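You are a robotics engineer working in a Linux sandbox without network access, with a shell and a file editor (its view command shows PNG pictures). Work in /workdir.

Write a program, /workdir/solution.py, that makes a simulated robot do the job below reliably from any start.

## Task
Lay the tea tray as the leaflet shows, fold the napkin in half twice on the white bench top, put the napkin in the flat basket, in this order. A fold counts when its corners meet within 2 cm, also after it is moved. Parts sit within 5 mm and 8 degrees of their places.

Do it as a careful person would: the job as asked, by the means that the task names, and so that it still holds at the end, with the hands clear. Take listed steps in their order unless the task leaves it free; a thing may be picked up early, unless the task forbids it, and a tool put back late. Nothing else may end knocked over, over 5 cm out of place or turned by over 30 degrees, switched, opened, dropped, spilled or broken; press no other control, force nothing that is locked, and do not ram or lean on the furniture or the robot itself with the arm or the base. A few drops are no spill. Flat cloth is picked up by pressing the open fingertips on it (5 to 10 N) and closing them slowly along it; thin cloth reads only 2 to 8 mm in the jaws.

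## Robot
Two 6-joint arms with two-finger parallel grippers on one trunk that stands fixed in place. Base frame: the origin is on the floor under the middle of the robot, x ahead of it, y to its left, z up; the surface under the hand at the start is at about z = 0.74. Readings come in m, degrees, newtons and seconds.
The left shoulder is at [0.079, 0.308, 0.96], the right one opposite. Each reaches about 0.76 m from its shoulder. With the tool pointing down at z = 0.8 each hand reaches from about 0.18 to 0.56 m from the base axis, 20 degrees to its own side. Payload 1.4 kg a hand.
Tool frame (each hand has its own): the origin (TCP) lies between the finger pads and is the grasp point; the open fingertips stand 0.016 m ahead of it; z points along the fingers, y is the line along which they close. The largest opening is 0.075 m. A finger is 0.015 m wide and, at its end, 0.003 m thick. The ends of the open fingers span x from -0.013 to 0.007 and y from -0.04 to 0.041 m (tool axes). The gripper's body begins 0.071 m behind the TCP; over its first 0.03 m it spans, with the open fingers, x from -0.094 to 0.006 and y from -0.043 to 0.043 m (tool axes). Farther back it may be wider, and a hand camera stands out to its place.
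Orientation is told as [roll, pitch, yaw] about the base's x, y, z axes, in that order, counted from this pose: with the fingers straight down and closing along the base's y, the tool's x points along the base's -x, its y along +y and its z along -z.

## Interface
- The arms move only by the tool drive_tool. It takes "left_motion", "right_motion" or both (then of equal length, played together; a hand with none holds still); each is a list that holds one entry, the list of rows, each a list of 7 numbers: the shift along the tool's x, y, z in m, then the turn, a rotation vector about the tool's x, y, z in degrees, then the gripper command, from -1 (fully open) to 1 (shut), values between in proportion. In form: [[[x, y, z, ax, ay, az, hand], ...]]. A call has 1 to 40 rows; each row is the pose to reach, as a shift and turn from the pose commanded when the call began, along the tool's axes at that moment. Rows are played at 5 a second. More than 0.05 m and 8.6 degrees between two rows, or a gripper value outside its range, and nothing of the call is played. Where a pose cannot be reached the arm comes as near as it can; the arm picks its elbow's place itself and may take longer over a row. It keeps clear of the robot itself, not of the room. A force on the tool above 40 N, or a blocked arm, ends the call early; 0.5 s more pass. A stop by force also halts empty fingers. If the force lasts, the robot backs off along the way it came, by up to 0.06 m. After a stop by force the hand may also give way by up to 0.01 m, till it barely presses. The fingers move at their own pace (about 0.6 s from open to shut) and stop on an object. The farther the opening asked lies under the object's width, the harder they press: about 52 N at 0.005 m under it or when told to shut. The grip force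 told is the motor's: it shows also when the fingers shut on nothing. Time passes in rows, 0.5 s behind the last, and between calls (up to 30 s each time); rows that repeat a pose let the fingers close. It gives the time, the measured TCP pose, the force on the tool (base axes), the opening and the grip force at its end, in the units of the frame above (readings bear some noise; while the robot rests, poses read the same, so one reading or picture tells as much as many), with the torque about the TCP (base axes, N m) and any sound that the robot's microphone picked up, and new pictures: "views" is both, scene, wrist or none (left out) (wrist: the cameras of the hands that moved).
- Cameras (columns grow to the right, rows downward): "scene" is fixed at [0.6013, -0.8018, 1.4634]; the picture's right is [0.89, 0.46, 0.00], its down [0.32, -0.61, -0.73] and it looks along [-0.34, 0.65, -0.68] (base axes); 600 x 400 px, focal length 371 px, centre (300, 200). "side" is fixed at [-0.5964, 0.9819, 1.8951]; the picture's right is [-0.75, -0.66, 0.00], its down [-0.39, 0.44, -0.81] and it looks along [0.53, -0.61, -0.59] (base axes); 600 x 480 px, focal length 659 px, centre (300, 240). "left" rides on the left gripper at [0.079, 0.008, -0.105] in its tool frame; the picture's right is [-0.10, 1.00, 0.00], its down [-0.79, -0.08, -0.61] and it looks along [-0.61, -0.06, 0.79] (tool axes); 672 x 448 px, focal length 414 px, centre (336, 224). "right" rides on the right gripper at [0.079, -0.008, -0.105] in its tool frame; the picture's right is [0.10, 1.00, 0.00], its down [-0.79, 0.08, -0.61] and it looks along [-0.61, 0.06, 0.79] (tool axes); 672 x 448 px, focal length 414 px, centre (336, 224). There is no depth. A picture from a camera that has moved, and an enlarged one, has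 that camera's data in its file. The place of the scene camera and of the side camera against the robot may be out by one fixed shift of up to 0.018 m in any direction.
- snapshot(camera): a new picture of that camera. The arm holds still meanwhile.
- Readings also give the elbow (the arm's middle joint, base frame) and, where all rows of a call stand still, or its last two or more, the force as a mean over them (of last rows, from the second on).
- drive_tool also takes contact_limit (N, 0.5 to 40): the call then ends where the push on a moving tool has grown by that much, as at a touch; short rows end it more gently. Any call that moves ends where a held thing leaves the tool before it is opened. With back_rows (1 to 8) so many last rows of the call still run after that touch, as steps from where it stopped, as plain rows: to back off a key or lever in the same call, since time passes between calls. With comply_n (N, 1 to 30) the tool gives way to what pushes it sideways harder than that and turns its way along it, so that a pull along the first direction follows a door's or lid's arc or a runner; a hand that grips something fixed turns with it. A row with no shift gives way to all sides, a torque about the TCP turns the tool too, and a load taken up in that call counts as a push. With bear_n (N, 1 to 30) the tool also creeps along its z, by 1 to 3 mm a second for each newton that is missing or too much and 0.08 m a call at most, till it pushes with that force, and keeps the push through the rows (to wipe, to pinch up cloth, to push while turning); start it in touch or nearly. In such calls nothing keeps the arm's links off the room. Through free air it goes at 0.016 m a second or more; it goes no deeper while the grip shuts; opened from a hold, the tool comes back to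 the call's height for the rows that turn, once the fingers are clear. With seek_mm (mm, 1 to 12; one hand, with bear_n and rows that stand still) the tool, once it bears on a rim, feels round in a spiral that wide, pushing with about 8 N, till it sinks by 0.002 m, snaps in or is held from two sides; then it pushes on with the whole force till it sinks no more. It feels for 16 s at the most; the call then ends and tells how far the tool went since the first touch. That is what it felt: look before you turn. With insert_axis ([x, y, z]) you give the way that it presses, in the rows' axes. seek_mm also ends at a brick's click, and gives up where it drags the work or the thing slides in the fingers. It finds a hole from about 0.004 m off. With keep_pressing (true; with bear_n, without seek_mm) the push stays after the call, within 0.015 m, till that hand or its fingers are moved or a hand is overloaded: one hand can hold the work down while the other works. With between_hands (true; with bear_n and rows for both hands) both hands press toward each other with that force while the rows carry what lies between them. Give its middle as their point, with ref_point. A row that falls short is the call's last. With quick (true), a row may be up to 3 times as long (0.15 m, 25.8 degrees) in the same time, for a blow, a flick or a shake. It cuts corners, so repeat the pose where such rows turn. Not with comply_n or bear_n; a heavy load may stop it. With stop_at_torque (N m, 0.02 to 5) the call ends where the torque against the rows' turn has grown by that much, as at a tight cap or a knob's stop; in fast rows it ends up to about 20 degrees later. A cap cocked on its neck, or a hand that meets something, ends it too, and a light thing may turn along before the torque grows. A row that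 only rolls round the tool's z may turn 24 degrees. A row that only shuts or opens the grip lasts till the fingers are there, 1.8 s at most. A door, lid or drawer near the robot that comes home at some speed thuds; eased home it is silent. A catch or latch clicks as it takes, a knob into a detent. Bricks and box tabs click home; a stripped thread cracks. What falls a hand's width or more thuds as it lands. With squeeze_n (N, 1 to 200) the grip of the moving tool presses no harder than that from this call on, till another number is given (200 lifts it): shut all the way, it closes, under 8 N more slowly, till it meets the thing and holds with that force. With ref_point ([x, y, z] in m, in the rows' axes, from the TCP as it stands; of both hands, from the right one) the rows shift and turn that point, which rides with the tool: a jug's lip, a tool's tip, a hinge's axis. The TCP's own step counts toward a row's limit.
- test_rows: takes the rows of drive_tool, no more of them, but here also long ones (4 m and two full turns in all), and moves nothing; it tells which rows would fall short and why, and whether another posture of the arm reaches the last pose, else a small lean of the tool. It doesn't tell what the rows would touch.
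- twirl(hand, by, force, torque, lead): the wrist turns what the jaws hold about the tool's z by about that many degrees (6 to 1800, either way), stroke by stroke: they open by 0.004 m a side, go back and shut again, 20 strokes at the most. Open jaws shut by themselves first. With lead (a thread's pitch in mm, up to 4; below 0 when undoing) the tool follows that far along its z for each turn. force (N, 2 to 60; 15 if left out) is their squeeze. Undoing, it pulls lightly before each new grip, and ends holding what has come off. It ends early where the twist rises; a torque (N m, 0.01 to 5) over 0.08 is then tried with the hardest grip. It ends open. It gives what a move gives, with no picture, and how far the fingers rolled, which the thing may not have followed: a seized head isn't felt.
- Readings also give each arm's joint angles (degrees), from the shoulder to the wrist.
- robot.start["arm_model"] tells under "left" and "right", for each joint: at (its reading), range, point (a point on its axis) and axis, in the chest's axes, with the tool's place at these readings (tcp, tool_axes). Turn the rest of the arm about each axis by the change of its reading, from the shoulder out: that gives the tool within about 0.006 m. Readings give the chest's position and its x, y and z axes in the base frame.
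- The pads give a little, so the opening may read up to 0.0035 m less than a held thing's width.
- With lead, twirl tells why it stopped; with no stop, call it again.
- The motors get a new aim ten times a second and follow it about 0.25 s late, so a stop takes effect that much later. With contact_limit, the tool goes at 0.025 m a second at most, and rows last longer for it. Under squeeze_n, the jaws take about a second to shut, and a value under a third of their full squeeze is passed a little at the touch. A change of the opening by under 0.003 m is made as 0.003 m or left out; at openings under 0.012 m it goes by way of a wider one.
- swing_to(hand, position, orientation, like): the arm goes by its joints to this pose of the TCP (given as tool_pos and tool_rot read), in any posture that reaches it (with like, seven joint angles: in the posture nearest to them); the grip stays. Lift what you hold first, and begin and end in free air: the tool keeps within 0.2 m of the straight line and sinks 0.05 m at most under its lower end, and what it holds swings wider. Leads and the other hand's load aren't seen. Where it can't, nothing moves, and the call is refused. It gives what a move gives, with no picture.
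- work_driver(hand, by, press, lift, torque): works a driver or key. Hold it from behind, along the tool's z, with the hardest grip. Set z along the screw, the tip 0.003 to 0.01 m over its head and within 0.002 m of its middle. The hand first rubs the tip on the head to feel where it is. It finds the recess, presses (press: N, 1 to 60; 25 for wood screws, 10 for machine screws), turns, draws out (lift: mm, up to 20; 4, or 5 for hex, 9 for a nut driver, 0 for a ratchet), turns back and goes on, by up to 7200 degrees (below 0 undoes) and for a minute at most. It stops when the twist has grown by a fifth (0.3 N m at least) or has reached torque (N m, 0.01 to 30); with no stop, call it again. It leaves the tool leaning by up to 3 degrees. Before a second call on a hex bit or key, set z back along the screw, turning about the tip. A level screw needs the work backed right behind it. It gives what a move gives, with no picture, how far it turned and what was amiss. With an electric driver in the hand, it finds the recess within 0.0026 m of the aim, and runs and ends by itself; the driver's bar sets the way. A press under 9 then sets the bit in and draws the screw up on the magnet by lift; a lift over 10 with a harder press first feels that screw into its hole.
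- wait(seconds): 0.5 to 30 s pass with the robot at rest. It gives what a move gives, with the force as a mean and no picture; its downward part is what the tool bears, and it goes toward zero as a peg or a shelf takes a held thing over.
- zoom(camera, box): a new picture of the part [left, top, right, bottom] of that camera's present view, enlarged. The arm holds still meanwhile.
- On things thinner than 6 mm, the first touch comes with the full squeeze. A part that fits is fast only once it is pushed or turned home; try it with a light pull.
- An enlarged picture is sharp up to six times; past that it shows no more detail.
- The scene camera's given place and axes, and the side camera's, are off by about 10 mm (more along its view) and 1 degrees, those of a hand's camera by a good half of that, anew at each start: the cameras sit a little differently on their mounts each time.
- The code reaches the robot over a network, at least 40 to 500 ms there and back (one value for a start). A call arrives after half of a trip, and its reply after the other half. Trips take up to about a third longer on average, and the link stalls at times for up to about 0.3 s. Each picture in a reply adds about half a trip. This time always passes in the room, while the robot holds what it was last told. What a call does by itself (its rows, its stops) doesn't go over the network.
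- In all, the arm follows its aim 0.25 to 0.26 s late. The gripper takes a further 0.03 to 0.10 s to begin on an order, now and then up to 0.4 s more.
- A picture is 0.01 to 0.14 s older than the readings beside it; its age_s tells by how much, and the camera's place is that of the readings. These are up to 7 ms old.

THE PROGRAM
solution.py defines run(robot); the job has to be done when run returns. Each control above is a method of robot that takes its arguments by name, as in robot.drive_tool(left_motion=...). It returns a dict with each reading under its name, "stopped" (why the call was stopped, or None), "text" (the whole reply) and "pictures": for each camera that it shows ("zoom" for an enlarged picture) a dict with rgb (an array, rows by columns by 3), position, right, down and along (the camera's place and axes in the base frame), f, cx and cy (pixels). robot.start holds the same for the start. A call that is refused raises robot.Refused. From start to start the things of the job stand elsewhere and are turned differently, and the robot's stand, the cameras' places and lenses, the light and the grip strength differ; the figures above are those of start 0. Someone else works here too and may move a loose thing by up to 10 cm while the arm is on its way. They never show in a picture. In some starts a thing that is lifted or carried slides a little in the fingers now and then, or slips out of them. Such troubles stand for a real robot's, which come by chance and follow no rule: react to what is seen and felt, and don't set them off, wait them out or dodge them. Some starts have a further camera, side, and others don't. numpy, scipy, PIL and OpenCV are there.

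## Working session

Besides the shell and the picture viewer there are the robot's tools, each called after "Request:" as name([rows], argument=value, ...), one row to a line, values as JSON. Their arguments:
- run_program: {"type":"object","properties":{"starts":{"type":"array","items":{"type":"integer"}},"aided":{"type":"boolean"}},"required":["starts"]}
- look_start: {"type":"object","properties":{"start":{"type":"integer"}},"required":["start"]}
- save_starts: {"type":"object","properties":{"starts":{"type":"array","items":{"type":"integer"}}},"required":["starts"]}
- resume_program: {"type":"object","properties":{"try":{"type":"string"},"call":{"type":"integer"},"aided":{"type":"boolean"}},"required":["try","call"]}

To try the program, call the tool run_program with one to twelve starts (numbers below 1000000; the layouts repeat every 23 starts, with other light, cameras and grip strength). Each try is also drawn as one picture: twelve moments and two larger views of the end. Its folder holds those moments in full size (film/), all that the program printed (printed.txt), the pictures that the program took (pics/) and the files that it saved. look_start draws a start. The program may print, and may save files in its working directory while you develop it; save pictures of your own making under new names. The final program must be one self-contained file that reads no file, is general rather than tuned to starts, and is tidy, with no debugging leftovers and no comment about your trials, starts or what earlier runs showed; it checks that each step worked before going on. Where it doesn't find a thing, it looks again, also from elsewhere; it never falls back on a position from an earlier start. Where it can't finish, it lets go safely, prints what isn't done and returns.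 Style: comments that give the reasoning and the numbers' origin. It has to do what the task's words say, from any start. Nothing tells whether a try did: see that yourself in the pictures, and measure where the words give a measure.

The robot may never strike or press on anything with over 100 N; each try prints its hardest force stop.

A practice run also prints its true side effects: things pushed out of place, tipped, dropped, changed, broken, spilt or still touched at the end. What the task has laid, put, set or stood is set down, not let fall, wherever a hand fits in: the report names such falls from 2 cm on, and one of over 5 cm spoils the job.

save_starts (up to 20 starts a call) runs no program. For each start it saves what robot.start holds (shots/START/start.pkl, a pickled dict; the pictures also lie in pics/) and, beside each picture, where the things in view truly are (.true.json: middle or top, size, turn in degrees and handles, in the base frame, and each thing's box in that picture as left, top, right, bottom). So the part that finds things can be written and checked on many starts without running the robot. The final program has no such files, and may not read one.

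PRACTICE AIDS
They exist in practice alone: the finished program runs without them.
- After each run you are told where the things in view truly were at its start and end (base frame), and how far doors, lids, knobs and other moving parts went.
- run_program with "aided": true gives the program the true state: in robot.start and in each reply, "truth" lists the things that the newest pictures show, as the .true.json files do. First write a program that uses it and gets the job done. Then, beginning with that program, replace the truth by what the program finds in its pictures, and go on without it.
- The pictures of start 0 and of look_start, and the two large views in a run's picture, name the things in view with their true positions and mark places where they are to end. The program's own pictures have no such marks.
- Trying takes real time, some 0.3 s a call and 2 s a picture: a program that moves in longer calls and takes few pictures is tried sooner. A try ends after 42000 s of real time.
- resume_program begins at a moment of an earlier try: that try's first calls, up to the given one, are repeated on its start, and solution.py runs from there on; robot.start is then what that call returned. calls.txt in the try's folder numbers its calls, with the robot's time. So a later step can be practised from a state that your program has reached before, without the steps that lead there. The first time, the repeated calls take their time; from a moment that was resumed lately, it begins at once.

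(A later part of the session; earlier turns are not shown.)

```bash
cd /workdir; cat src/85_folds.py; cat exp/zd.py
```

```text
# ---------------------------------------------------------------- folding the napkin
#
# The napkin is 304 mm square and limp. A flap that is turned over springs back and drags its layers apart,
# so both folds are draped: the cloth is lifted till it hangs and is then laid down in the wanted shape.
# The tables give fingertip places in mm in a Sheet, and way, lean, tilt and spin in degrees.

def crowding(room, us, vs, sheet):
    """What it costs that a rectangle of the bench is near other things; as a last resort the cloth may brush a rim."""
    points = sheet.at(*np.moveaxis(grid_over(*np.transpose([us, vs]), 10).reshape(-1, 2, 1), 1, 0))
    gaps = [(abs(thing.local(points)[:, :2]) - half).max(axis=1) for thing, half in ((room.tray, TRAY_HALF), (room.basket, BASKET_HALF))]
    gaps += [np.linalg.norm((points - part.place)[:, :2], axis=1) - part.kind.shape.radius for part in room.parts]
    gap = np.min(gaps + [room.leaflet.distance(points)])
    return strain(max(gap, 0.008), 0.035, 0.008) + 1000 * max(0, 0.008 - gap) if gap > -0.01 else np.inf


def best_sheet(ys, price, planners):
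    """The sheet that is cheapest with its price and its plans, each made by planner(sheet, limit).

    Every second place and turn is tried first, and then those round the best, or all if none will do.
    """
    xs, ways = np.arange(0.26, 0.43, 0.02), rad(np.arange(0, 41, 8))
    best, best_index, least = None, None, np.inf
    for index in sorted(map(np.array, product(*(range(len(values)) for values in (xs, ys, ways)))), key=lambda index: (index % 2 == 0).any()):
        if best and (index % 2 == 0).any() and abs(index - best_index).max() > 1:
            continue
        sheet = min((Sheet(np.array([xs[index[0]], ys[index[1]] + nudge, BENCH]), ways[index[2]]) for nudge in (0, -0.007, 0.007)), key=price)
        cost = price(sheet)
        for planner in planners:
            cost += planner(sheet, least - cost).cost if cost < least else 0
        if cost < least:
            best, best_index, least = sheet, index, cost
    if not best:
        raise Trouble('there is no room on the bench to fold the napkin in')
    trace('SHEET', best.origin, round(np.degrees(best.way)), round(least, 1))
    return best


# First fold: both hands pinch the centre line, so that the halves hang down equally, and draw it toward the
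# robot till the napkin lies behind it as a strip. Rows: v from the strip's crease, z, lean.
# The hems, 140 mm below the pinch, first graze the bench and so come to trail; a slack lay would tuck them under.
FIRST_LAY = [(223, 175, 12), (223, 145, 12), (213, 127, 12), (148, 120, 12), (108, 95, 15), (73, 60, 35), (40, 28, 38), (18, 6, 38)]
# With 55 mm between the fingertips the ridge is high enough to be held.
RIDGE_GAP = 0.055


def first_stations(arm, line, half, strip, tilt, spin):
    def station(sheet, u, v, z, lean, leans, *more):
        return Station(sheet.pinch(arm, u - arm.sign * half, v, z, 0, lean, -tilt * np.sign(spin), spin), ((), leans, (), ()), *more)
    in_air = (12, -12, 22, -24)
    return ([station(line, 0, 0, 0, -0.3, (), RIDGE_GAP, lambda pinch: raised([pinch], 0.05)), station(line, 0, 0, 175, 0, in_air)]
            + [station(strip, 152, v, z, lean, in_air if z > 90 else (-12,)) for v, z, lean in FIRST_LAY[:-1]]
            + [station(strip, 152, *FIRST_LAY[-1], (-12,), 0.016, lambda pinch: [pinch.backed(0.05)])])


def plan_first_fold(planner, line, half, strip, limit=np.inf):
    """Each hand keeps one tilt throughout, since a change would twist the crease; it has its camera outside if it can.

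    Tilted fingers press with a corner and may gather too much cloth, so a tilt is dear.
    """
    hands, extra = [], 0.0
    for arm in planner.gauges:
        best, least, price = None, limit - extra, 0.0
        for tilt, side in sorted(product((0, 8, 16, 24, 32), (1, -1)), key=lambda style: style[0] - 10 * style[1]):
            stations, cost = first_stations(arm, line, half, strip, tilt, 90 * side * arm.sign), tilt * (tilt + 24) / 32 + 1 - side
            total = cost + planner.arrange([[station] for station in stations], least - cost).cost
            if total < least:
                best, least, price = stations, total, cost
        if not best:
            return NO_PLAN
        hands, extra = hands + [best], extra + price
    plan = planner.arrange(list(zip(*hands)), limit - extra)
    return plan._replace(cost=plan.cost + extra)


def strip_spot(planner, line, half):
    """Where the strip is best laid: in easy reach for both folds."""
    return best_sheet(line.origin[1] + np.arange(-0.06, 0.22, 0.02), partial(crowding, planner.room, (0, 305), (0, 235)),
                      [partial(plan_near_pick, planner), partial(plan_first_fold, planner, line, half)])


def first_fold(room, attempt):
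    """Fold the flat napkin to a strip with its crease toward the robot."""
    cloth, square, planner = room.cloth, room.cloth.squared(0.0), Planner(room)
    left, right = cloth.middle_of_side(-square.u), cloth.middle_of_side(square.u)
    # The pinches sit 22 and 28 mm inside the side hems, and a new attempt tries 4 mm farther in; much more, and the ends flare.
    line, half = Sheet((left + right) / 2, heading(right - left) + np.pi / 2).moved(-3, 0), apart(left, right) * 500 - 25 - 4 * attempt
    probe('flat', line, half)
    strip = strip_spot(planner, line, half)
    stages = plan_first_fold(planner, line, half, strip).stages
    for arm in room.body.arms:
        room.park(arm)
    pinch_shut(room, stages[0], RIDGE_GAP, lean_on(room, stages[0], RIDGE_GAP, 11))
    probe('pinched', line)
    move(room, [raised(stages[0], 0.012)], 0.004)
    move(room, stages[1:4], 0.014)
    move(room, stages[3:4], rows=6)
    check_cloth(stages[3])
    room.napkin = strip.moved(152, 74)
    move(room, stages[4:-1])
    move(room, stages[-1:], 0.008)
    probe('laid', strip)
    let_go(room, stages[-1])


# Second fold, taking up: the right hand grips the crease at the strip's left end and lifts it, turning so
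# that the end of the strip stands on edge like a fin. The left hand can then grip the fin's free corner,
# both its layers, by their faces.
CREASE_GAP, FIN_GAP = 0.04, 0.064
FIN_LIFT = [(28, 20, 45, 10, 35, -8, -65), (50, 43, 80, 25, 45, -5, -35), (68, 58, 96, 45, 45, 0, 0)]
# Where the fin's free corner hangs, and where the corner is to be in the left hand (tool axes, from the fingertips).
FIN_CORNER, BITE = (6, 157, 32), np.array([-0.031, 0.0, -0.012])
# Each hand's row while the strip hangs from both: v, z over the table's, way, lean, tilt, spin; and its leeway.
HANGING = {'left': ((122, 0, -90, 25, 0, -100), ((), (-10, 10, 20, 30), (12, 24), (-15,))),
           'right': ((18, -8, 5, 55, 0, 0), ((15, -15), (-10, 10), (), ()))}
HANG_HEIGHT = 305
# Price, leeway of the grip on the crease, leeway of the grip on the corner.
PICK_LEEWAYS = [(0, ((10, -10, -20), (8, -6), (), ()), ((20,), (10, -10), (), ())),
                (5, ((10, 20), (8,), (10, 20, 30), ()), ((20, -20, 40), (10, -10, -20), (), ()))]


def hanging(room, sheet, u, z, twist=0):
    """Stations that hold the strip's end level. `twist` turns the right hand toward the way that the strip is drawn."""
    stations = []
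    for arm in room.body.arms:
        (v, higher, way, lean, tilt, spin), leeway = HANGING[arm.side]
        stations.append(Station(sheet.pinch(arm, u, v, z + higher, way, lean, tilt, spin + twist * (arm.sign < 0)), leeway))
    return stations


def fin_company(pinch):
    """The two pinches from which the left hand looks at the corner, and the one from which it goes in."""
    return [pinch.backed(0.085).shifted(side * pinch.axes[:, 1]) for side in (-0.03, 0.03)] + [pinch.backed(0.04)]


def plan_pick(planner, strip, limit=np.inf):
    """The two grips are delicate, so they get their wider leeway only where the tea set leaves no other choice."""
    left, right = planner.gauges
    lifts = [Station(strip.pinch(right, *row), ((-15,), (10,), (), ())) for row in FIN_LIFT]
    corner = strip.pinch(left, *FIN_CORNER, -90, 35, 0, -130)
    rise = [Station(strip.pinch(left, 37, 128, 72, -90, 30, 0, -120), ((), (10, 20), (12, 24), ())),
            Station(strip.pinch(right, 45, 25, 110, 25, 50, 0, 0), ((-15,), (-10,), (), ()))]
    for price, crease_leeway, corner_leeway in PICK_LEEWAYS:
        crease = Station(strip.pinch(right, 19, 14, 1, 0, 20, -10, -90), crease_leeway, CREASE_GAP, partial(crease_company, CREASE_GAP))
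        grip = Station(corner.shifted(-corner.axes @ BITE), corner_leeway, FIN_GAP, fin_company)
        plan = planner.arrange([[crease], [lifts[0]], [lifts[1]], [grip, lifts[2]], rise, hanging(planner.room, strip, 40, 200),
                                hanging(planner.room, strip, 20, HANG_HEIGHT)], limit - price)
        if plan.stages:
            return plan._replace(cost=plan.cost + price)
    return NO_PLAN


def plan_near_pick(planner, strip, limit):
    """The cloth may come to lie 15 mm nearer to the trunk than it was meant to."""
    return plan_pick(planner, strip.moved(0, -15), limit)


def take_corner(room, strip, grip, fin):
    """Grip the fin's free corner with the left hand, which first looks at it from two sides."""
    views, looks = [], fin_company(grip)[:2]
    hover(room, looks[0], FIN_GAP)
    for look in looks:
        move(room, [[look]])
        room.body.settle([grip.arm], 0.002, 1)
        views.append(room.body.look(grip.arm))
    expected = strip.at(*FIN_CORNER)
    corner = raised_corner(room, views, expected, expected - fin.tips)
    corner = probe('corner', strip, corner, 2)
    if np.linalg.norm(corner - expected) > 0.045:
        raise Trouble('the end of the strip has not come up')
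    grip = grip.shifted(corner - grip.tips - grip.axes @ BITE)
    move(room, [[grip.backed(0.04)], [grip]], 0.008)
    room.body.settle([grip.arm], 0.0015, 2)
    change_jaws(room, [grip], 0.012)
    shut(room, [grip])
    try:
        check_cloth([grip], 0.0014)
    except Trouble:
        change_jaws(room, [grip], FIN_GAP)
        move(room, [[grip.backed(0.085)]], 0.008)
        raise


def take_end(room, strip, attempt):
    """Take the strip by its left end with both hands and lift it till it hangs free."""
    left, right = room.body.arms
    stages = plan_pick(Planner(room), strip).stages
    if not stages:
        raise Trouble('the hands do not reach the end of the strip')
    room.park(left)
    take_crease(room, deeper(stages[0][0], attempt), CREASE_GAP, run_up=attempt % 2)
    grip, fin = stages[3]
    move(room, stages[1:3] + [[fin]])
    room.body.settle([right], 0.002, 2)
    probe('fin', strip)
    try:
        take_corner(room, strip, grip, fin)
    except Trouble:
        # The end goes back the way it came, so that the strip lies flat for another attempt.
        room.park(left)
        move(room, [stages[2], stages[1], raised(stages[0], 0.006)], 0.008)
        let_go(room, [right.pinch])
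        raise
    move(room, stages[4:], 0.014)
    check_cloth(stages[-1])
    probe('hang', strip)


# Second fold, laying: rows (u, z, twist) in a Sheet that has the strip's free end at u = 0. The end grazes the
# bench, is dragged a little so that it lies straight, and half of the strip is paid out behind it.
SECOND_LAY = [(-60, HANG_HEIGHT, 0), (-50, 280, 12), (-25, 262, 24), (43, 240, 40), (97, 198, 40), (130, 162, 36), (146, 144, 32)]
# Then the held end goes back over the laid half, the jaws turning to lie flat: the left hand's row, the right one's.
FOLD_BACK = [((114, 122, 130, -86, 32, 0, -97), (114, 17, 127, 0, 55, 0, 0)),
             ((72, 122, 92, -82, 42, 0, -94), (76, 17, 93, 0, 52, 0, -38)),
             ((40, 122, 51, -77, 50, 0, -91), (45, 17, 56, 0, 48, 0, -68)),
             ((19, 122, 20, -75, 55, 0, -90), (24, 17, 28, 0, 45, 0, -85))]
BACK_LEEWAY = ((15, -15), (10, -10), (12, 24), ()), ((15,), (-10, -20), (), (20,))
LOWER_CORNER = (0, 138)


def plan_lay(planner, spot, limit=np.inf):
    stages = [hanging(planner.room, spot, *row) for row in SECOND_LAY]
    stages += [[Station(spot.pinch(arm, *row), leeway) for arm, row, leeway in zip(planner.gauges, rows, BACK_LEEWAY)]
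               for rows in FOLD_BACK]
    stages[-1][0] = stages[-1][0]._replace(gap=0.016, company=lambda pinch: [pinch.shifted(-0.012 * UP), pinch.backed(0.05)])
    stages[-1][1] = stages[-1][1]._replace(gap=0.02, company=lambda pinch: [pinch.shifted(-0.035 * spot.v)])
    return planner.arrange(stages, limit)


def lay_spot(room):
    """Where the second fold is best made: in easy reach, and so that the packet can be drawn into the basket."""
    planner = Planner(room)
    return best_sheet(room.basket.place[1] + np.arange(0.22, 0.46, 0.02),
                      lambda sheet: crowding(room, (-50, 185), (-15, 170), sheet) + detour(room, sheet),
                      [partial(plan, planner) for plan in (plan_stow, plan_near_pick, plan_lay)])


def second_fold(room, attempt):
    """Fold the strip to a packet that has its crease on the right, toward the basket."""
    left, right = room.body.arms
    was_moved(room, room.basket)
    strip, spot = room.cloth.near_left(room.napkin.way), lay_spot(room)
    probe('strip', strip)
    stages = plan_lay(Planner(room), spot).stages
    take_end(room, strip, attempt)
    room.napkin = spot.moved(76, 64)
    move(room, stages[:1], 0.012)
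    move(room, stages[:1], rows=5)
    probe('over', spot)
    move(room, stages[1:4])
    probe('drawn', spot)
    move(room, stages[4:7])
    probe('apex', spot)
    # Halfway back the left hand's camera sees the lower corner, and the rest of the way is aimed at that.
    move(room, stages[7:9], 0.01)
    lower = expected = spot.at(*LOWER_CORNER)
    for _ in range(3):
        lower, sure = flat_corner(room, room.body.look(left), lower, spot.v - spot.u)
        if sure:
            break
        move(room, [[pinch.shifted(lower - expected) for pinch in stages[8]]], 0.008)
    # The corner that shows is that of the outer of two layers; the aim is halfway between theirs.
    lower = lower + 0.0035 * spot.u
    lower = probe('lower', spot, lower, 0)
    lower = lower - 0.006 * spot.v
    move(room, [[pinch.shifted(lower - expected) for pinch in stage] for stage in stages[8:] + stages[-1:]], 0.008)
    probe('down', spot)
    change_jaws(room, [right.pinch.opened(0.016)], 0.02)
    move(room, [[right.pinch.shifted(0.006 * UP - 0.035 * spot.v)]], 0.008)
    last = left.pinch._replace(tips=at_height(lower - left.pinch.axes @ BITE, BENCH + 0.009))
    move(room, [[last]] * 2, 0.006)
    probe('low', spot)
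    let_go(room, [last])
    move(room, [raised([left.pinch], 0.03)])


# ---------------------------------------------------------------- into the basket
#
# Hung from one pinch the packet would fall open. So it is drawn along the bench by its crease, which keeps
# the layers trailing in line, and over the basket's rim.

# The grip is near the closed corner, where it drags no layer over another: mm in from the crease and from the near side.
PACKET_GAP, BITE_DEPTH, BITE_ALONG = 0.064, 15, 40
PILE = 3.5
# Held off its middle, the packet trails square to the basket when it is drawn this many degrees aslant.
SLANT = 26
# Rows (u, v, z, lean) in the lane. The hand overshoots, so that the trailing hems drop off the rim.
INTO_BASKET = [(0, 199, 50, 40), (0, 144, 52, 40), (0, 64, 48, 35), (0, 10, 42, 30), (8, -18, 40, 28), (1, -3, 24, 22), (0, 0, 11, 20)]


def basket_sheet(room):
    """The frame in the basket's middle whose v leads out over its left side."""
    return Sheet(room.basket.place, np.pi / 2 + wrapped(4 * room.basket.yaw) / 4)


def lane(room):
    """The frame where the pinch is to end for the packet to lie in the basket's middle; v leads back along its way."""
    square = basket_sheet(room)
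    return Sheet(square.at(BITE_ALONG - 83, BITE_DEPTH - 83), square.way - rad(SLANT))


def detour(room, packet):
    """What it costs that the packet has too short a run to swing into the lane."""
    aside, run, _ = lane(room).local(packet.at(152 - BITE_DEPTH, BITE_ALONG))
    return max(0, abs(aside) - 0.6 * (run - INTO_BASKET[0][1])) / 20


def plan_stow(planner, packet, limit=np.inf, crease=152):
    right, way_in, leeway = planner.room.body.right, lane(planner.room), ((), (-10, 10), (10, 20, -10, -20), ())
    grip = packet.pinch(right, crease - BITE_DEPTH, BITE_ALONG, 1, 90, 35, 0, 90)
    stations = [Station(grip, ((), (), (10, -10, -20), ()), PACKET_GAP, partial(crease_company, PACKET_GAP)),
                Station(packet.pinch(right, crease - BITE_DEPTH + 8, BITE_ALONG, 22, 90, 35, 0, 90), leeway)]
    stations += [Station(way_in.pinch(right, u, v, z, SLANT, lean, 0, 90), leeway) for u, v, z, lean in INTO_BASKET]
    return planner.arrange([[station] for station in stations], limit)


def unpress(room, pinches, pushes):
    move(room, [pinches], rows=3, pushes={arm: np.linspace(push, 0, 4)[1:] for arm, push in pushes.items()})


def stroke(room, start, ways, force):
    """Draw the shut fingertips over the cloth, pressing on it."""
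    arm, pushes = start.arm, lean_on(room, [start], 0.0, force)
    probe('down', PROBE[0])
    for way in ways:
        aim = end = start.shifted(way)
        # Friction bends the soft wrist back, so the aim is led on till the fingertips are there.
        for _ in range(3):
            move(room, [[aim]], 0.005, pushes=pushes)
            lag = at_height(end.tips - arm.tips(), 0)
            trace('lag', lag * 1e3, arm.force)
            if np.linalg.norm(lag) < 0.002:
                break
            aim = aim.shifted(lag)
        probe('low', PROBE[0])
    here = end.shifted(-lag)
    move(room, [[here]], rows=2, pushes=pushes)
    unpress(room, [here], pushes)
    move(room, [raised([here], 0.04)], 0.008)


def fencing(fence, gap):
    """The hand, open this far, that has its outer fingertip at the fence's place on the bench and the inner one on the packet."""
    return fence._replace(lean=-np.arcsin(PILE / 1000 / gap)).opened(gap)


def jog(room, fence, gap, travel, force):
    pushes = lean_on(room, [fencing(fence, gap)], gap, force)
    probe('down', PROBE[0])
    gaps = np.linspace(gap, gap - travel, 1 + round(travel / 0.004))[1:]
    move(room, [[fencing(fence, gap)] for gap in gaps], rows=1, gaps={fence.arm: gaps}, pushes=pushes)
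    probe('low', PROBE[0])
    unpress(room, [fence.arm.pinch], pushes)
    move(room, [raised([fence.arm.pinch], 0.04)], 0.008)


def stow(room, attempt):
    """Draw the packet into the basket."""
    was_moved(room, room.basket)
    packet = room.cloth.near_left(room.napkin.way)
    crease = packet.local(room.cloth.hem(packet.at(100, BITE_ALONG), packet.u))[0]
    probe('packet', packet, crease)
    stages = plan_stow(Planner(room), packet, crease=crease).stages
    if not stages:
        raise Trouble('the right hand does not reach the crease of the napkin')
    room.park(room.body.left)
    take_crease(room, deeper(stages[0][0], attempt), PACKET_GAP, run_up=False)
    probe('gripped', packet)
    move(room, stages[1:2], 0.008)
    move(room, stages[2:3], 0.01)
    check_cloth(stages[2])
    room.napkin = Sheet(room.basket.place, basket_sheet(room).way - np.pi / 2)
    probe('entry', basket_sheet(room))
    move(room, stages[3:-1])
    move(room, stages[-1:], 0.008)
    probe('in', basket_sheet(room))
    let_go(room, stages[-1], 0.04)
USE='100 101 102 103 104 106 107 108 109 111 112 21'.split()
# pin, lean, gap, start depth, end depth, along
VAR=[(1,35,.075,10,10,40),(1,35,.075,6,16,40),(0,35,.064,-30,12,40),(1,48,.064,13,14,40)]
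def choose(k):
    global PIN,LEAN,PACKET_GAP,START,BITE_DEPTH,BITE_ALONG
    PIN,LEAN,PACKET_GAP,START,BITE_DEPTH,BITE_ALONG=VAR[k%len(VAR)]; trace('VARIANT',k%len(VAR),*VAR[k%len(VAR)])
def short_of(pinch,by): return pinch.opened(PACKET_GAP).shifted(-by*flat(pinch.way))
def scoop_company(pinch):
    beside=short_of(pinch,max(BITE_DEPTH+20,BITE_DEPTH-START)/1e3)
    return [short_of(pinch,(BITE_DEPTH-START)/1e3),beside,beside.shifted(.04*UP)]
def plan_stow(planner, packet, limit=np.inf, crease=152):
    (left,right), way_in, leeway = planner.gauges, lane(planner.room), ((), (-10, 10), (10, 20, -10, -20), ())
    pin=Station(packet.pinch(left,40,72,4,-90,30,0,0),((15,-15,30,-30),(-10,10),(),()),.07,lambda p:raised([p],.04))
    grip = packet.pinch(right, crease - BITE_DEPTH, BITE_ALONG, 1, 90, LEAN, 0, 90)
    stages = [[pin,Station(grip, ((), (), (10, -10, -20), ()), PACKET_GAP, scoop_company)],
                [Station(packet.pinch(right, crease - BITE_DEPTH + 8, BITE_ALONG, 22, 90, 35, 0, 90), leeway)]]
    stages += [[Station(way_in.pinch(right, 0, v, z, SLANT, lean, 0, 90), leeway)] for v, z, lean in INTO_BASKET]
    return planner.arrange(stages, limit)
def take_packet(room,packet,pin,grip):
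    left,right=room.body.arms
    start,beside,above=scoop_company(grip)
    if PIN: room.park(right); hover(room,pin.shifted(.04*UP),.07)
    else: room.park(left)
    hover(room,above,PACKET_GAP)
    LOG[0].tag='above'; check_unmoved(room,right); LOG[0].tag=''
    move(room,[raised([beside],.008)]); room.body.settle([right],.001,3)
    move(room,[raised([beside],-.007)]*2,.004); feel_bench(right,beside.tips[2]-grip.tips[2])
    move(room,[raised([beside],.005),raised([start],.002)],.005); room.body.settle([right],.001,2)
    probe('entry',packet); picture('slid',None,right)
    if PIN:
        move(room,[raised([pin],.012),raised([pin],-.004)],.005); press(room,[pin._replace(tips=at_height(pin.tips,BENCH))],7); probe('down',packet); trace('pin force',np.round(left.force,1))
    change_jaws(room,[grip.opened(.012)],.012); probe('low',packet); picture('closing',None,right)
    shut(room,[grip]); probe('gripped',packet); picture('shut',None,right)
    if PIN:
        move(room,[raised([pin],.04)],.008); room.park(left)
@guarded
def run(robot,room,n):
    i=USE.index(n) if n in USE else 0; choose(i); PICS[0]=False; TRUST[0]=1e9; right=room.body.right
    room.napkin=Sheet(at_height(nap(robot).mean(0),BENCH),0.)
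    globals()['was_moved']=lambda room,thing:False
    fold_napkin(room)
    for k in range(3):
        packet=room.cloth.near_left(room.napkin.way)
        crease=packet.local(room.cloth.hem(packet.at(100,BITE_ALONG),packet.u))[0]; probe('packet',packet,crease)
        plan=plan_stow(Planner(room),packet,crease=crease); stages=plan.stages
        if not stages: trace('no plan'); return
        pin,grip=stages[0]; trace('cost',round(plan.cost,1),'pin',np.degrees([pin.way-packet.way,pin.lean]).round(),'tilt',round(np.degrees(grip.tilt)))
        take_packet(room,packet,pin,grip)
        if k==2: break
        move(room,stages[1:2],.008); up=stages[1][0].shifted(.025*UP+.015*packet.u); move(room,[[up]],.008); probe('in',packet)
        end=grip.shifted(.009*UP+.02*packet.u)._replace(lean=rad(25)); move(room,[[end]],.008)
        let_go(room,[end],.04); move(room,[raised([right.pinch],.03)]); probe('done',packet)
        find_napkin(room,BENCH+.005)
    move(room,stages[1:2],.008); move(room,stages[2:3],.01); probe('entry',basket_sheet(room))
    move(room,stages[3:-1]); move(room,stages[-1:],.008); probe('in',basket_sheet(room)); let_go(room,stages[-1],.04)
    room.park(right); probe('basket',basket_sheet(room)); robot.tag='basketview'; list(looks_at(room,room.basket.place,[0],0,.36))
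```

```bash
cd /workdir; cat src/40_shapes.py src/45_parts.py
```

```text
# ---------------------------------------------------------------- the parts' shapes

class Lathe:
    """A solid of revolution: (radius, height) corners from the bottom up, about an axis in the part's frame."""

    def __init__(self, corners, origin=(0, 0, 0), axis=UP):
        corners = np.array(corners, float)
        self.corners = np.vstack([[0, corners[0, 1]], corners, [0, corners[-1, 1]]])
        self.normals = unit(np.diff(self.corners, axis=0))[:, ::-1] * [1, -1]
        self.origin, axis = np.array(origin, float), unit(np.array(axis, float))
        sideways = unit(cross(np.array([0.6, 0.8, 0.0]), axis))
        self.axes = np.array([sideways, cross(axis, sideways), axis]).T

    def at(self, radius, height, angles):
        ring = np.stack(np.broadcast_arrays(radius * np.cos(angles), radius * np.sin(angles), height), axis=-1)
        return ring @ self.axes.T

    def contour(self, eye, spacing):
        """Points where the surface turns away from the eye, with the edge's direction and the outward normal."""
        eye = self.axes.T @ (eye - self.origin)
        distance, toward = np.hypot(eye[0], eye[1]) + 1e-9, heading(eye)
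        found = []
        for i, (out, up) in enumerate(self.normals):
            (r0, z0), (r1, z1) = self.corners[i:i + 2]
            cosine = (out * r0 - up * (eye[2] - z0)) / (out * distance + 1e-12)
            if abs(cosine) < 1:
                count = max(1, int(round(np.hypot(r1 - r0, z1 - z0) / spacing)))
                t = np.tile((np.arange(count) + 0.5) / count, 2)
                angles = toward + np.repeat([1, -1], count) * np.arccos(cosine)
                found.append((self.at(r0 + t * (r1 - r0), z0 + t * (z1 - z0), angles),
                              self.at(r1 - r0, z1 - z0, angles), self.at(out, up, angles)))
            if i:
                angles = np.linspace(0, 2 * np.pi, max(8, int(2 * np.pi * r0 / spacing)), endpoint=False)
                pair = self.normals[i - 1:i + 1]
                facing = pair[:, :1] * (distance * np.cos(angles - toward) - r0) + pair[:, 1:] * (eye[2] - z0)
                angles = angles[facing[0] * facing[1] < 0]
                found.append((self.at(r0, z0, angles), self.at(1, 0, angles + np.pi / 2),
                              self.at(*pair.sum(axis=0), angles)))
        points, ways, normals = map(np.vstack, zip(*found))
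        return points + self.origin, unit(ways), normals

    def skin(self, spacing=0.005):
        """Points spread evenly over the surface."""
        along = np.r_[0, np.cumsum(np.linalg.norm(np.diff(self.corners, axis=0), axis=1))]
        marks = np.union1d(np.arange(0, along[-1], spacing), along)
        return self.origin + np.vstack([
            self.at(radius, height, np.linspace(0, 2 * np.pi, int(2 * np.pi * radius / spacing) + 1, endpoint=False))
            for radius, height in zip(*(np.interp(marks, along, column) for column in self.corners.T))])

    def hoops(self, count=40):
        angles = np.linspace(0, 2 * np.pi, count, endpoint=False)
        return self.origin + self.at(self.corners[1:-1, :1], self.corners[1:-1, 1:], angles)


class Shape:
    """A part: its solids, and circles that show as edges inside its outline (radius, height, near half only)."""

    def __init__(self, solids, circles=()):
        self.solids, self.circles = solids, circles
        self.radius, self.height = solids[0].corners.max(axis=0)
        self.skin = np.vstack([solid.skin() for solid in solids])

    def paint(self, mask, pixels_of, value=1):
        for solid in self.solids:
            hoops = np.round(16 * (pixels_of(solid.hoops()) - 0.5)).clip(-1e6, 1e6).astype(np.int32)
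            for lower, upper in zip(hoops, hoops[1:]):
                cv2.fillConvexPoly(mask, cv2.convexHull(np.vstack([lower, upper])), value, shift=4)

    def edges(self, view, place, axes, spacing=0.003):
        """Visible edge points in the part's frame, their pixels, outward picture normals, and which are outline."""
        def pixels_of(points):
            return view.pixels(place + points @ axes.T)
        eye = axes.T @ (view.place - place)
        found = [solid.contour(eye, spacing) for solid in self.solids]
        outer = sum(len(points) for points, _, _ in found)
        for radius, height, near_half in self.circles:
            angles = np.linspace(-1, 1, int(2 * np.pi * radius / spacing), endpoint=False) * np.pi
            angles = heading(eye) + (angles[abs(angles) < 1.15] if near_half else angles)
            out = np.c_[np.cos(angles), np.sin(angles), 0 * angles]
            found.append((out * radius + height * UP, cross(UP, out), out))
        points, ways, outward = map(np.vstack, zip(*found))
        pixels, normals = view.edge(place + points @ axes.T, ways @ axes.T, outward @ axes.T)
        # An outline point counts only where no other bit of the part covers it.
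        low = pixels.min(axis=0) - 4
        zoom = 300 / (pixels.max(axis=0) + 4 - low).max()
        mask = np.zeros((300, 300), np.uint8)
        self.paint(mask, lambda p: (pixels_of(p) - low) * zoom)
        beyond = ((pixels - low) * zoom + 2.5 * normals).astype(int).clip(0, 299)
        outline = np.arange(len(points)) < outer
        keep = ~outline | (mask[beyond[:, 1], beyond[:, 0]] == 0)
        return points[keep], pixels[keep], normals[keep], outline[keep]


def rod(start, end, start_radius, end_radius):
    way = np.subtract(end, start)
    return Lathe([(start_radius, 0), (end_radius, np.linalg.norm(way))], start, way)


def millimetres(values):
    return np.array(values, float) / 1000


# How a part is held: the height on its axis that comes between the pads, how far ahead
# of the TCP that lies, the part's width there, and the squeeze in newtons.
Grip = namedtuple('Grip', 'height ahead width squeeze')
# Tint: the windows of red over green and of green over blue, as shares of the brightest
# channel, in which the part's colours lie once the bench is made white.
Kind = namedtuple('Kind', 'name shape tints grip')
CLAY = [((0.26, 0.75), (0.04, 0.19))]

# Profiles (radius, height) in mm, measured on the parts' outlines in enlarged pictures.
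TEAPOT = Kind('teapot', Shape(
    [Lathe(millimetres([(30.8, 0), (32.9, 6.5), (42.6, 19), (44.8, 25.2), (44.3, 42.6), (39, 50.7), (28.9, 59.3),
                        (29.3, 66)])),
     rod((0.041, 0, 0.0366), (0.085, 0, 0.053), 0.0065, 0.0113),       # handle
     rod((0, 0.042, 0.0276), (0, 0.059, 0.040), 0.0088, 0.0067),       # spout
     rod((0, 0.059, 0.040), (0, 0.0706, 0.0622), 0.0067, 0.0048)],
    [(0.0265, 0.0657, False)]), CLAY, Grip(0.063, 0.0125, 0.058, 35))
STRAINER = Kind('strainer', Shape(
    [Lathe(millimetres([(21, 1.5), (23.2, 4), (23.2, 35), (29, 35), (29, 37)]))], [(0.0203, 0.0367, False)]),
    [((-0.09, 0.012), (-0.15, -0.024))], Grip(0.036, 0.008, 0.058, 15))
# All that shows of the strainer once it hangs in the teapot.
FLANGE = STRAINER._replace(shape=Shape([Lathe(millimetres([(29, 35), (29, 37)]))], STRAINER.shape.circles))
LID = Kind('lid', Shape(
    [Lathe(millimetres([(19.5, 0), (19.5, 5.3), (28.7, 5.5), (29, 8.7), (18, 12.3), (5.7, 14.6), (7.8, 24), (6, 26.4)]))]),
    CLAY, Grip(0.024, 0.009, 0.015, 20))
TIN = Kind('tin', Shape(
    [Lathe(millimetres([(21.8, 0), (21.8, 53), (22.5, 53), (22.5, 67.2), (20.7, 69)]))], [(0.0226, 0.0532, True)]),
    [((0.28, 0.6), (0.16, 0.32)), ((-0.35, -0.05), (-0.6, -0.16))], Grip(0.056, 0.004, 0.045, 15))
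LABEL_HEADING, LABEL_HALF = rad(-90), rad(53)  # on the tin's wall, from 18 to 41 mm up
CUP = Kind('cup', Shape(
    [Lathe(millimetres([(19.5, 0), (21.5, 7.9), (26.6, 18.6), (28.4, 54.5), (26.5, 56.5)]))], [(0.026, 0.0563, False)]),
    [((-0.3, -0.055), (0.02, 0.22))], Grip(0.047, 0.0, 0.055, 15))


def tint_of(view, kind):
    """Per pixel, 1 for this kind of part's colour and 0 for any other."""
    return within_tints(view.source, *kind.tints)


@lru_cache(maxsize=4)
def within_tints(view, *tints):
    colour = cv2.GaussianBlur(view.colour, (0, 0), 0.8)
    shares = -np.diff(colour, axis=2) / colour.max(axis=2, keepdims=True)
    return np.max([np.prod([ramp(np.minimum(shares[..., i] - low, high - shares[..., i]), -0.012, 0.012)
                            for i, (low, high) in enumerate(windows)], axis=0) for windows in tints], axis=0)


class Part:
    """A part at a pose: `place` is the middle of its foot."""

    def __init__(self, kind, place, axes=np.eye(3)):
        self.kind, self.place, self.axes = kind, np.array(place, float), axes
        self.score = 0.0

    @property
    def yaw(self):
        return heading(self.axes[:, 0])

    @property
    def middle(self):
        return self.at(self.kind.shape.height / 2 * UP)

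    def at(self, points):
        return self.place + points @ self.axes.T

    def become(self, other):
        self.place, self.axes, self.score = other.place, other.axes, other.score

    def overlaps(self, other):
        return apart(self.middle, other.middle) < 0.85 * (self.kind.shape.radius + other.kind.shape.radius)

    def changed(self, change, frame):
        """The part shifted along the axes of `frame`, and turned about them round its middle."""
        axes = turn(frame @ change[3:]) @ self.axes
        return Part(self.kind, self.middle + frame @ change[:3] - axes[:, 2] * self.kind.shape.height / 2, axes)

    def mask(self, view):
        mask = np.zeros(view.rgb.shape[:2], np.uint8)
        if (self.middle - view.place) @ view.axes[:, 2] > 0.04:
            self.kind.shape.paint(mask, lambda points: view.pixels(self.at(points)))
        return mask

    def trace(self, view, reach, free):
        """Seek the part's edges within `reach` metres of where they should be, wherever `free` is 1."""
        points, pixels, normals, outline = self.kind.shape.edges(view, self.place, self.axes)
        scale = view.f / np.linalg.norm(self.middle - view.place)
        steps, places = across(pixels, normals, max(reach * scale, 1.5) + 1.5)
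        sideways = normals[:, None, ::-1] * [1, -1]
        colour = sum(sample(view.colour, places + k * sideways) for k in (-1, 0, 1)) / 3
        contrast = (np.linalg.norm(colour[:, 3:] - colour[:, :-3], axis=2)
                    / (0.3 + (colour[:, 3:] + colour[:, :-3]).mean(axis=2)))
        if self.kind.name == 'strainer':
            # Its steel is as bright as the bench, and dotted with holes below the flange, but a little bluer.
            blue = cv2.GaussianBlur(colour @ np.float32([-0.5, -0.5, 1]), (9, 1), 1.5)
            contrast = (0.1 * np.log1p(np.maximum(blue[:, :-3] - blue[:, 3:], 0) / 0.01)
                        + 0.5 * contrast * (points[:, 2:] > 0.0345))
        # A shadow's edge is as sharp as the part's, but the part's colour does not end there.
        inner, outer = (sample(tint_of(view, self.kind), places + k * normals[:, None])[:, 2:-1] for k in (-3, 2.5))
        weight = np.where(outline[:, None], 0.15 + np.clip(inner - outer, 0, 1), 0.6)
        offsets = steps[:-3] + 0.75
        at, strength = peak_of(contrast * weight * np.exp(-0.5 * (offsets / offsets[-1]) ** 2))
        seen = (view.inside(places) & (sample(free, places) > 0.99)).all(axis=1)
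        return points, pixels + normals * (offsets[0] + 0.5 * at)[:, None], normals, seen, strength > 0.025, scale

    def unhidden(self, view, others):
        """1 where the picture may show this part: not behind another, nor beside one of the same colour."""
        free = view.clear.copy()
        for other in others:
            nearer = np.linalg.norm(other.middle - view.place) < np.linalg.norm(self.middle - view.place)
            if nearer or self.kind is LID and other.kind is TEAPOT and apart(self.place, other.place) > 0.01:
                free[cv2.dilate(other.mask(view), np.ones((3, 3))) > 0] = 0
        return free

    def fitted(self, view, leeway, others=(), reach=0.010, frame=np.eye(3)):
        """The pose near this one that fits the picture best; its score (0 to 1) tells how well.

        `leeway` gives how far off its three shifts and three turns in `frame` may be; `others` may hide it.
        """
        free = self.unhidden(view, others)
        change, part = np.zeros(6), self
        for share in (1, 0.6, 0.35, 0.2, 0.15):
            points, found, normals, seen, sharp, scale = part.trace(view, share * reach, free)
            if (seen & sharp).sum() < 15:
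                return Part(self.kind, self.place, self.axes)
            blur = 0.5 + 0.2 * share * reach * scale

            def misses(x):
                return ((view.pixels(self.changed(x, frame).at(points)) - found) * normals).sum(axis=1)[seen & sharp]
            change = least_squares(lambda x: np.r_[misses(x) / blur, 1.5 * x / leeway], change, x_scale=leeway,
                                   loss=partial(lenient, count=(seen & sharp).sum()), ftol=1e-3).x
            part = self.changed(change, frame)
        inside = (part.mask(view) > 0) & (free > 0)
        fill = tint_of(view, self.kind)[inside].mean() if inside.any() else 0.0
        near = 0.7 + (0.001 if self.kind.name == 'strainer' else 0.0005) * scale
        hits = (abs(misses(change)) < near).sum() / max(seen.sum(), 0.5 * len(seen))
        part.score = float(hits * min(1.0, fill / 0.55))
        return part


def lenient(squares, count):
    """Cauchy's loss for the first `count` misfits, so that stray edges do not count; plain squares for the rest."""
    edge = np.arange(len(squares)) < count
    slope = np.where(edge, 1 / (1 + squares), 1.0)
    return np.array([np.where(edge, np.log1p(squares), squares), slope, -(edge * slope) ** 2])


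def standing(kind, shift=0.01, height=0.002):
    """The leeway of an upright part on a known level."""
    return np.array([shift, shift, height, 1e-3, 1e-3, 0.2 if kind is TEAPOT else 1e-3])


def handle_heading(view, place):
    """The teapot's yaw at which its handle and spout cover the most clay colour."""
    tint, body = tint_of(view, TEAPOT), np.zeros(view.rgb.shape[:2], np.uint8)
    Shape(TEAPOT.shape.solids[:1]).paint(body, lambda points: view.pixels(place + points))
    worth = (tint - 0.4) * view.clear * (cv2.dilate(body, np.ones((5, 5))) == 0)
    return max(rad(np.arange(0, 360, 8)), key=lambda yaw: worth[Part(TEAPOT, place, about_z(yaw)).mask(view) > 0].sum())


def read_label(tin, view, others, guess):
    """Turn the tin about its axis to where an edge of its label is seen, and give True.

    With no edge in view it gives False, and if it may `guess`, turns the tin to suit what it does see.
    """
    angles = rad(np.arange(360))
    outward = np.c_[np.cos(angles), np.sin(angles), 0 * angles]
    heights = millimetres([10, 12, 14, 21, 24, 27, 30, 33, 36, 38, 45, 47, 49])
    pixels = view.pixels(tin.at(0.0218 * outward[:, None] + heights[:, None] * UP))
    seen = (view.inside(pixels) & (sample(tin.unhidden(view, others), pixels) > 0.99)).all(axis=1)
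    seen &= outward @ tin.axes.T @ unit((view.place - tin.middle) * [1, 1, 0]) > 0.45
    # The paint mirrors the room, so paper is told by having more red than the paint above and below it.
    red = sample(view.colour[..., 0], pixels) + 0.03
    paint = (np.median(red[:, :3], axis=1) + np.median(red[:, -3:], axis=1)) / 2
    paper = ramp(np.percentile(red[:, 3:-3], 70, axis=1) / paint, 1.25, 1.5)
    label = abs(wrapped(angles - LABEL_HEADING - angles[:, None])) < LABEL_HALF
    misfit = abs(label - paper)[:, seen].sum(axis=1)
    fitting = angles[misfit < misfit.min() + 2]
    exact = len(fitting) < 9 and misfit.min() < 8 and min(paper[seen].sum(), (1 - paper[seen]).sum()) > 12
    if exact or guess and misfit[0] > misfit.min() + 15:
        tin.axes = tin.axes @ about_z(np.angle(np.exp(1j * fitting).sum()))
    return exact


def search_parts(kind, view, low, high, level=BENCH, others=()):
    """Upright parts of a kind that stand on a level between two corners, best first.

    A part stands where its colour is seen through every one of its cross-sections.
    """
    grid, profile = grid_over(low, high, SEARCH_STEP), kind.shape.solids[0].corners[1:-1]
    heights = kind.shape.height * np.array([0.28, 0.33] if kind is LID else [0.2, 0.55, 0.95])
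    cover = 0
    for height in heights:
        radius = np.interp(height, profile[:, 1], profile[:, 0])
        disc = np.linalg.norm(grid_over([-0.048] * 2, [0.049] * 2, SEARCH_STEP), axis=-1) < radius
        cover = cover + cv2.filter2D(view.from_above(tint_of(view, kind), grid, level + height), -1,
                                     (disc / disc.sum() / len(heights)).astype(np.float32), borderType=0)
    found = []
    for _ in range(5):
        at = np.unravel_index(cover.argmax(), cover.shape)
        if cover[at] < 0.3:
            break
        cover[np.linalg.norm(grid - grid[at], axis=-1) < 1.5 * kind.shape.radius] = 0
        part = Part(kind, at_height(grid[at], level))
        if not any(part.overlaps(other) for other in others):
            part.axes = about_z(handle_heading(view, part.place) if kind is TEAPOT else 0)
            found.append(part.fitted(view, standing(kind), others))
    return sorted(found, key=lambda part: -part.score)


def agreed_parts(kind, views, low, high, level, others):
    """Parts of a kind that several views show at one place, best first; the score is the mean of the best two."""
    seen = [part for view in views for part in search_parts(kind, view, low, high, level, others) if part.score > 0.3]
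    found = []
    while seen:
        groups = [sorted((other for other in seen if apart(other.place, part.place) < 0.012),
                         key=lambda other: -other.score) for part in seen]
        group = max(groups, key=lambda group: sum(part.score for part in group[:2]))
        best = Part(kind, at_height(np.median([part.place for part in group[:3]], axis=0), level), group[0].axes)
        best.score = sum(part.score for part in group[:2]) / 2
        found.append(best)
        seen = [part for part in seen if not part.overlaps(best)]
    return found
```

```bash
cd /workdir; cat src/80_napkin.py; cat exp/probe.py exp/full.py
```

```text
# ---------------------------------------------------------------- seeing the napkin

NAPKIN = Kind('napkin', None, [((0.14, 0.8), (-0.1, 0.035))], None)
NAPKIN_SIDE = 0.304
CLOTH_GRID = grid_over([0.13, -0.62], [0.76, 0.42], 0.001)


class Sheet(namedtuple('Sheet', 'origin way')):
    """A frame on the bench, in millimetres and degrees: v runs toward the compass direction `way`, u to its right."""

    @property
    def u(self):
        return flat(self.way - np.pi / 2)

    @property
    def v(self):
        return flat(self.way)

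    def at(self, u, v, z=0):
        return at_height(self.origin, BENCH) + (u * self.u + v * self.v + z * UP) / 1000

    def local(self, points):
        return (points - self.at(0, 0)) @ np.c_[self.u, self.v, UP] * 1000

    def moved(self, u, v):
        return Sheet(self.at(u, v), self.way)

    def pinch(self, arm, u, v, z, way, lean, tilt, spin):
        return Pinch(arm, self.at(u, v, z), self.way + rad(way), *rad([lean, tilt, spin]))


def off_tray(room, points):
    """The tray's wood is reddish too, so it must not count as cloth."""
    return (abs(room.tray.local(points)[..., :2]) > TRAY_HALF + 0.008).any(axis=-1)


class Cloth:
    """The napkin's outline as seen from above, pieced together from pictures; its edges lie about `level`."""

    def __init__(self, room, views, level):
        red, shown = np.zeros((2, *CLOTH_GRID.shape[:2]))
        for view in (view.without(room.parts) for view in views):
            red += view.from_above(tint_of(view, NAPKIN), CLOTH_GRID, level)
            shown += view.from_above(view.clear, CLOTH_GRID, level)
        red = red / np.maximum(shown, 0.9) * off_tray(room, np.insert(CLOTH_GRID, 2, BENCH, axis=-1))
        # Closing by 15 mm takes out the white stripes.
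        mask = cv2.morphologyEx((red > 0.5).astype(np.uint8), cv2.MORPH_CLOSE, np.ones((15, 15)))
        contour = max(cv2.findContours(mask, cv2.RETR_EXTERNAL, cv2.CHAIN_APPROX_NONE)[0], key=len, default=())
        if len(contour) < 120:
            raise Trouble('the napkin is not to be seen')
        columns, rows = contour[:, 0].T
        self.outline = np.insert(CLOTH_GRID[rows, columns], 2, BENCH, axis=1)
        self.sure = cv2.erode((shown > 0.9).astype(np.uint8), np.ones((15, 15)))[rows, columns] > 0
        (x, y), self.size, degrees = cv2.minAreaRect(self.outline[:, :2].astype(np.float32))
        self.middle, self.way, self.level = np.array([x, y, BENCH]), rad(degrees), level

    @property
    def folds(self):
        """How many of its two sides are halved; None if a side is neither whole nor half, within 3 cm."""
        halved = [side < 0.75 * NAPKIN_SIDE for side in self.size]
        if all(abs(side - NAPKIN_SIDE / (1 + half)) < 0.03 for side, half in zip(self.size, halved)):
            return sum(halved)
        return None

    def farthest(self, direction):
        return self.outline[(self.outline @ direction).argmax()]

    def hem(self, point, outward):
        """Where the line through a point leaves the outline in this direction."""
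        near = self.outline[abs((self.outline - point) @ cross(UP, outward)) < 0.007]
        if not len(near):
            raise Trouble('the napkin has an odd shape')
        reach = (near - point) @ outward
        return point + np.median(reach[reach > reach.max() - 0.008]) * outward

    def middle_of_side(self, outward):
        """The point of a side that lies halfway between the two hems that meet it."""
        along = cross(UP, outward)
        ends = [self.hem(self.farthest(outward + way) - 0.018 * outward, way) for way in (along, -along)]
        return self.hem((ends[0] + ends[1]) / 2, outward)

    def squared(self, way):
        """The frame in the outline's middle that runs along its sides and most nearly this way."""
        return Sheet(self.middle, way + wrapped(4 * (self.way - way)) / 4)

    def near_left(self, way):
        """The frame in the near left corner that runs along the near side, a crease.

        The crease's rounded back shows about 5 mm inside of where a finger meets it.
        """
        rough = self.squared(way)
        quarter = np.ptp(rough.local(self.outline)[:, 0]) / 4
        a, b = (self.hem(rough.at(u, 0), -rough.v) for u in (-1.3 * quarter, 1.3 * quarter))
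        sheet = Sheet(a, heading(b - a) + np.pi / 2)
        left = self.hem(sheet.at(0, 35), -sheet.u)
        return Sheet(self.hem(left + 0.02 * sheet.u, -sheet.v), sheet.way).moved(-25, -6)


def outline_near(room, spot, level):
    """Look at the napkin, which lay about this spot, till all of its outline has been seen, or nearly all; else None.

    The two arms' pictures disagree by some millimetres, so the right one, which grips the creases, looks first.
    """
    views, cloth = [], None
    for arm, swing in zip([room.body.right] * 4 + [None] * 3, (0, -35, 35, -60, 0, 60, -30)):
        views += islice(looks_at(room, spot, [swing], 0, 0.38, arm), 1)
        with suppress(Trouble):
            cloth = Cloth(room, views, level)
            if cloth.sure.mean() > 0.97:
                break
            spot = cloth.outline[~cloth.sure].mean(axis=0)
    return cloth if cloth and cloth.sure.mean() > 0.8 else None


def find_napkin(room, level):
    """Take the napkin's outline: where it should be, or else wherever looks over the whole bench show it."""
    way = room.napkin.way if room.napkin else 0.0
    room.cloth = room.napkin and outline_near(room, room.napkin.origin, level)
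    for looks in (OVERVIEW[:4], OVERVIEW[4:]):
        with suppress(Trouble):
            room.cloth = room.cloth or outline_near(room, Cloth(room, looks_everywhere(room, looks), level).middle, level)
    if not room.cloth:
        raise Trouble('the napkin is not to be seen')
    room.napkin = room.cloth.squared(way)
    trace('CLOTH', np.round(room.cloth.size, 3), room.cloth.middle, round(np.degrees(room.napkin.way)), round(room.cloth.sure.mean(), 2))


def check_unmoved(room, arm):
    """What a hand's camera shows of the napkin's outline must lie about where it was taken; gives how far off it lies."""
    now = Cloth(room, [room.body.look(arm)], room.cloth.level)
    near = now.outline[now.sure & (np.linalg.norm(now.outline - arm.tips(), axis=1) < 0.2)]
    if len(near) < 60:
        return np.zeros(3)
    taken, shifts = cKDTree(room.cloth.outline), np.insert(grid_over([-0.024] * 2, [0.025] * 2, 0.001).reshape(-1, 2), 2, 0, axis=1)
    # One straight hem tells nothing along itself, so of shifts that fit alike the least is taken.
    misfits = np.minimum(taken.query(near[::4] - shifts[:, None])[0], 0.008).mean(axis=1) + 0.02 * np.linalg.norm(shifts, axis=1)
    trace('unmoved', len(near), np.percentile(taken.query(near)[0], 70).round(3), shifts[misfits.argmin()] * 1e3, misfits.min().round(4))
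    if np.percentile(taken.query(near)[0], 70) > 0.022:
        raise Trouble('the napkin has been moved')
    return shifts[misfits.argmin()]


def flat_corner(room, view, near, outward):
    """The corner, pointing `outward`, of cloth that lies flat within 5 cm of a place, and whether it shows in full."""
    cloth = Cloth(room, [view], BENCH + 0.002)
    reach = np.where(np.linalg.norm(cloth.outline - near, axis=1) < 0.05, cloth.outline @ outward, -np.inf)
    if not np.isfinite(reach.max()):
        return near + 0.015 * outward, False
    return cloth.outline[reach.argmax()], cloth.sure[reach.argmax()]


def raised_corner(room, views, near, outward):
    """The corner, pointing `outward`, of cloth that stands in the air near a place, where two sight lines cross."""
    across_rays = []
    for view in views:
        pixels = grid_over([0.5, 0.5], view.size, 1).swapaxes(0, 1)
        red = tint_of(view, NAPKIN) * view.without(room.parts).clear * off_tray(room, view.on_level(pixels, TRAY_RIM))
        expected, beyond = view.pixels(np.array([near, near + 0.01 * outward]))
        pieces = cv2.connectedComponents(((red > 0.5) & (np.linalg.norm(pixels - expected, axis=2) < 90)).astype(np.uint8))[1]
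        sizes = np.bincount(pieces.ravel())
        cloth = pixels[(pieces > 0) & (sizes[pieces] > 60)]
        if not len(cloth):
            raise Trouble('the raised corner of the napkin is not to be seen')
        ray = unit(view.rays(cloth[(cloth @ (beyond - expected)).argmax()]))
        across_rays.append(np.eye(3) - np.outer(ray, ray))
    return np.linalg.solve(sum(across_rays), sum(plane @ view.place for plane, view in zip(across_rays, views)))


ROOM=[None]; ORDER=[2,1,0,3]
SHOTS={'fin':(40,90,40),'apex':(90,70,60),'low':(75,70,20),'gripped':(100,70,10),'entry':(0,200,10),'in':(0,0,20)}
def fmt(L): return [str(l.round().astype(int).tolist()).replace(' ','') for l in np.atleast_2d(L)]
def picture(tag,at,arm=None):
    robot=LOG[0]; robot.tag=tag
    if arm: robot.snapshot(camera=arm.side)
    else: shot(robot,at,55)
    robot.tag=''
def probe(label,sheet,value=None,idx=None):
    robot=LOG[0]; C=nap(robot); gaps=['%.1f'%(a.gap*1e3) for a in ROOM[0].body.arms]
    if label in SHOTS and PICS[0]: picture(label,sheet.at(*SHOTS[label]))
    if C is None: trace(label,'no truth',*gaps); return value
    C=C[ORDER]; L=sheet.local(C)
    if idx is not None:
        true=C[idx:idx+2].mean(0); miss=value-true
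        if idx==0: miss[2]=0
        trace(label,*fmt(L),'seen',*fmt(sheet.local(value)),'off %d'%(np.linalg.norm(miss)*1e3)); return value if np.linalg.norm(miss)<TRUST[0] else (true if idx else at_height(true,BENCH))
    if label in('down','low','packet','gripped','entry','in','done','basket'):
        trace(label,*fmt(L-L.mean(0)),'at',*fmt(L.mean(0)),'MAX %d'%(cdist(C,C).max()*1e3),*gaps,'' if value is None else round(value))
    else: trace(label,*fmt(L),*gaps,'' if value is None else round(value))
PICS=[True]; TRUST=[.012]
def guarded(body):
    def run(robot):
        robot,room,n=setup(robot); ROOM[0]=room
        try: body(robot,room,n)
        except Trouble as e:
            import traceback; trace('GAVE UP',e,[f.name+str(f.lineno) for f in traceback.extract_tb(e.__traceback__)])
        except Exception:
            import traceback; trace(traceback.format_exc()); print('CRASH')
        finally: save_room(robot,room)
    return run
def devs(name,plan):
    trace('PLAN',name,round(plan.cost,1))
PROBE=[None]

import os,traceback
_run,_Room,_lay,_survey,_fold,_away=run,Room,lay_tray,survey,fold_napkin,put_napkin_away
class Room(_Room):
    def __init__(s,b): _Room.__init__(s,b); ROOM[0]=s
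def _timed(name,f):
    def g(room):
        LOG[0].tag=name; trace('=====',name,'clock',round(LOG[0].last['clock']),'real',round(time.time()-T0)); f(room)
    return g
survey,lay_tray,fold_napkin,put_napkin_away=[_timed(n,f) for n,f in(('survey',_survey),('tray',_lay),('fold',_fold),('away',_away))]
_print=print
def print(*a,**k):
    _print(*a,**k)
    if 'file' not in k:
        e=sys.exc_info()[1]; trace('PRINT',*a,[f.name+str(f.lineno) for f in traceback.extract_tb(e.__traceback__)] if e else '')
def run(robot):
    global T0
    T0=time.time(); robot=LOG[0]=Logged(robot); TRUST[0]=1e9; PICS[0]=False
    try: _run(robot); probe('basket',basket_sheet(ROOM[0])) if ROOM[0].basket else 0
    except Exception: trace(traceback.format_exc()); _print('CRASH')
    finally: trace('===== end','clock',round(robot.last['clock']),'real',round(time.time()-T0)); save_room(robot,ROOM[0])
```

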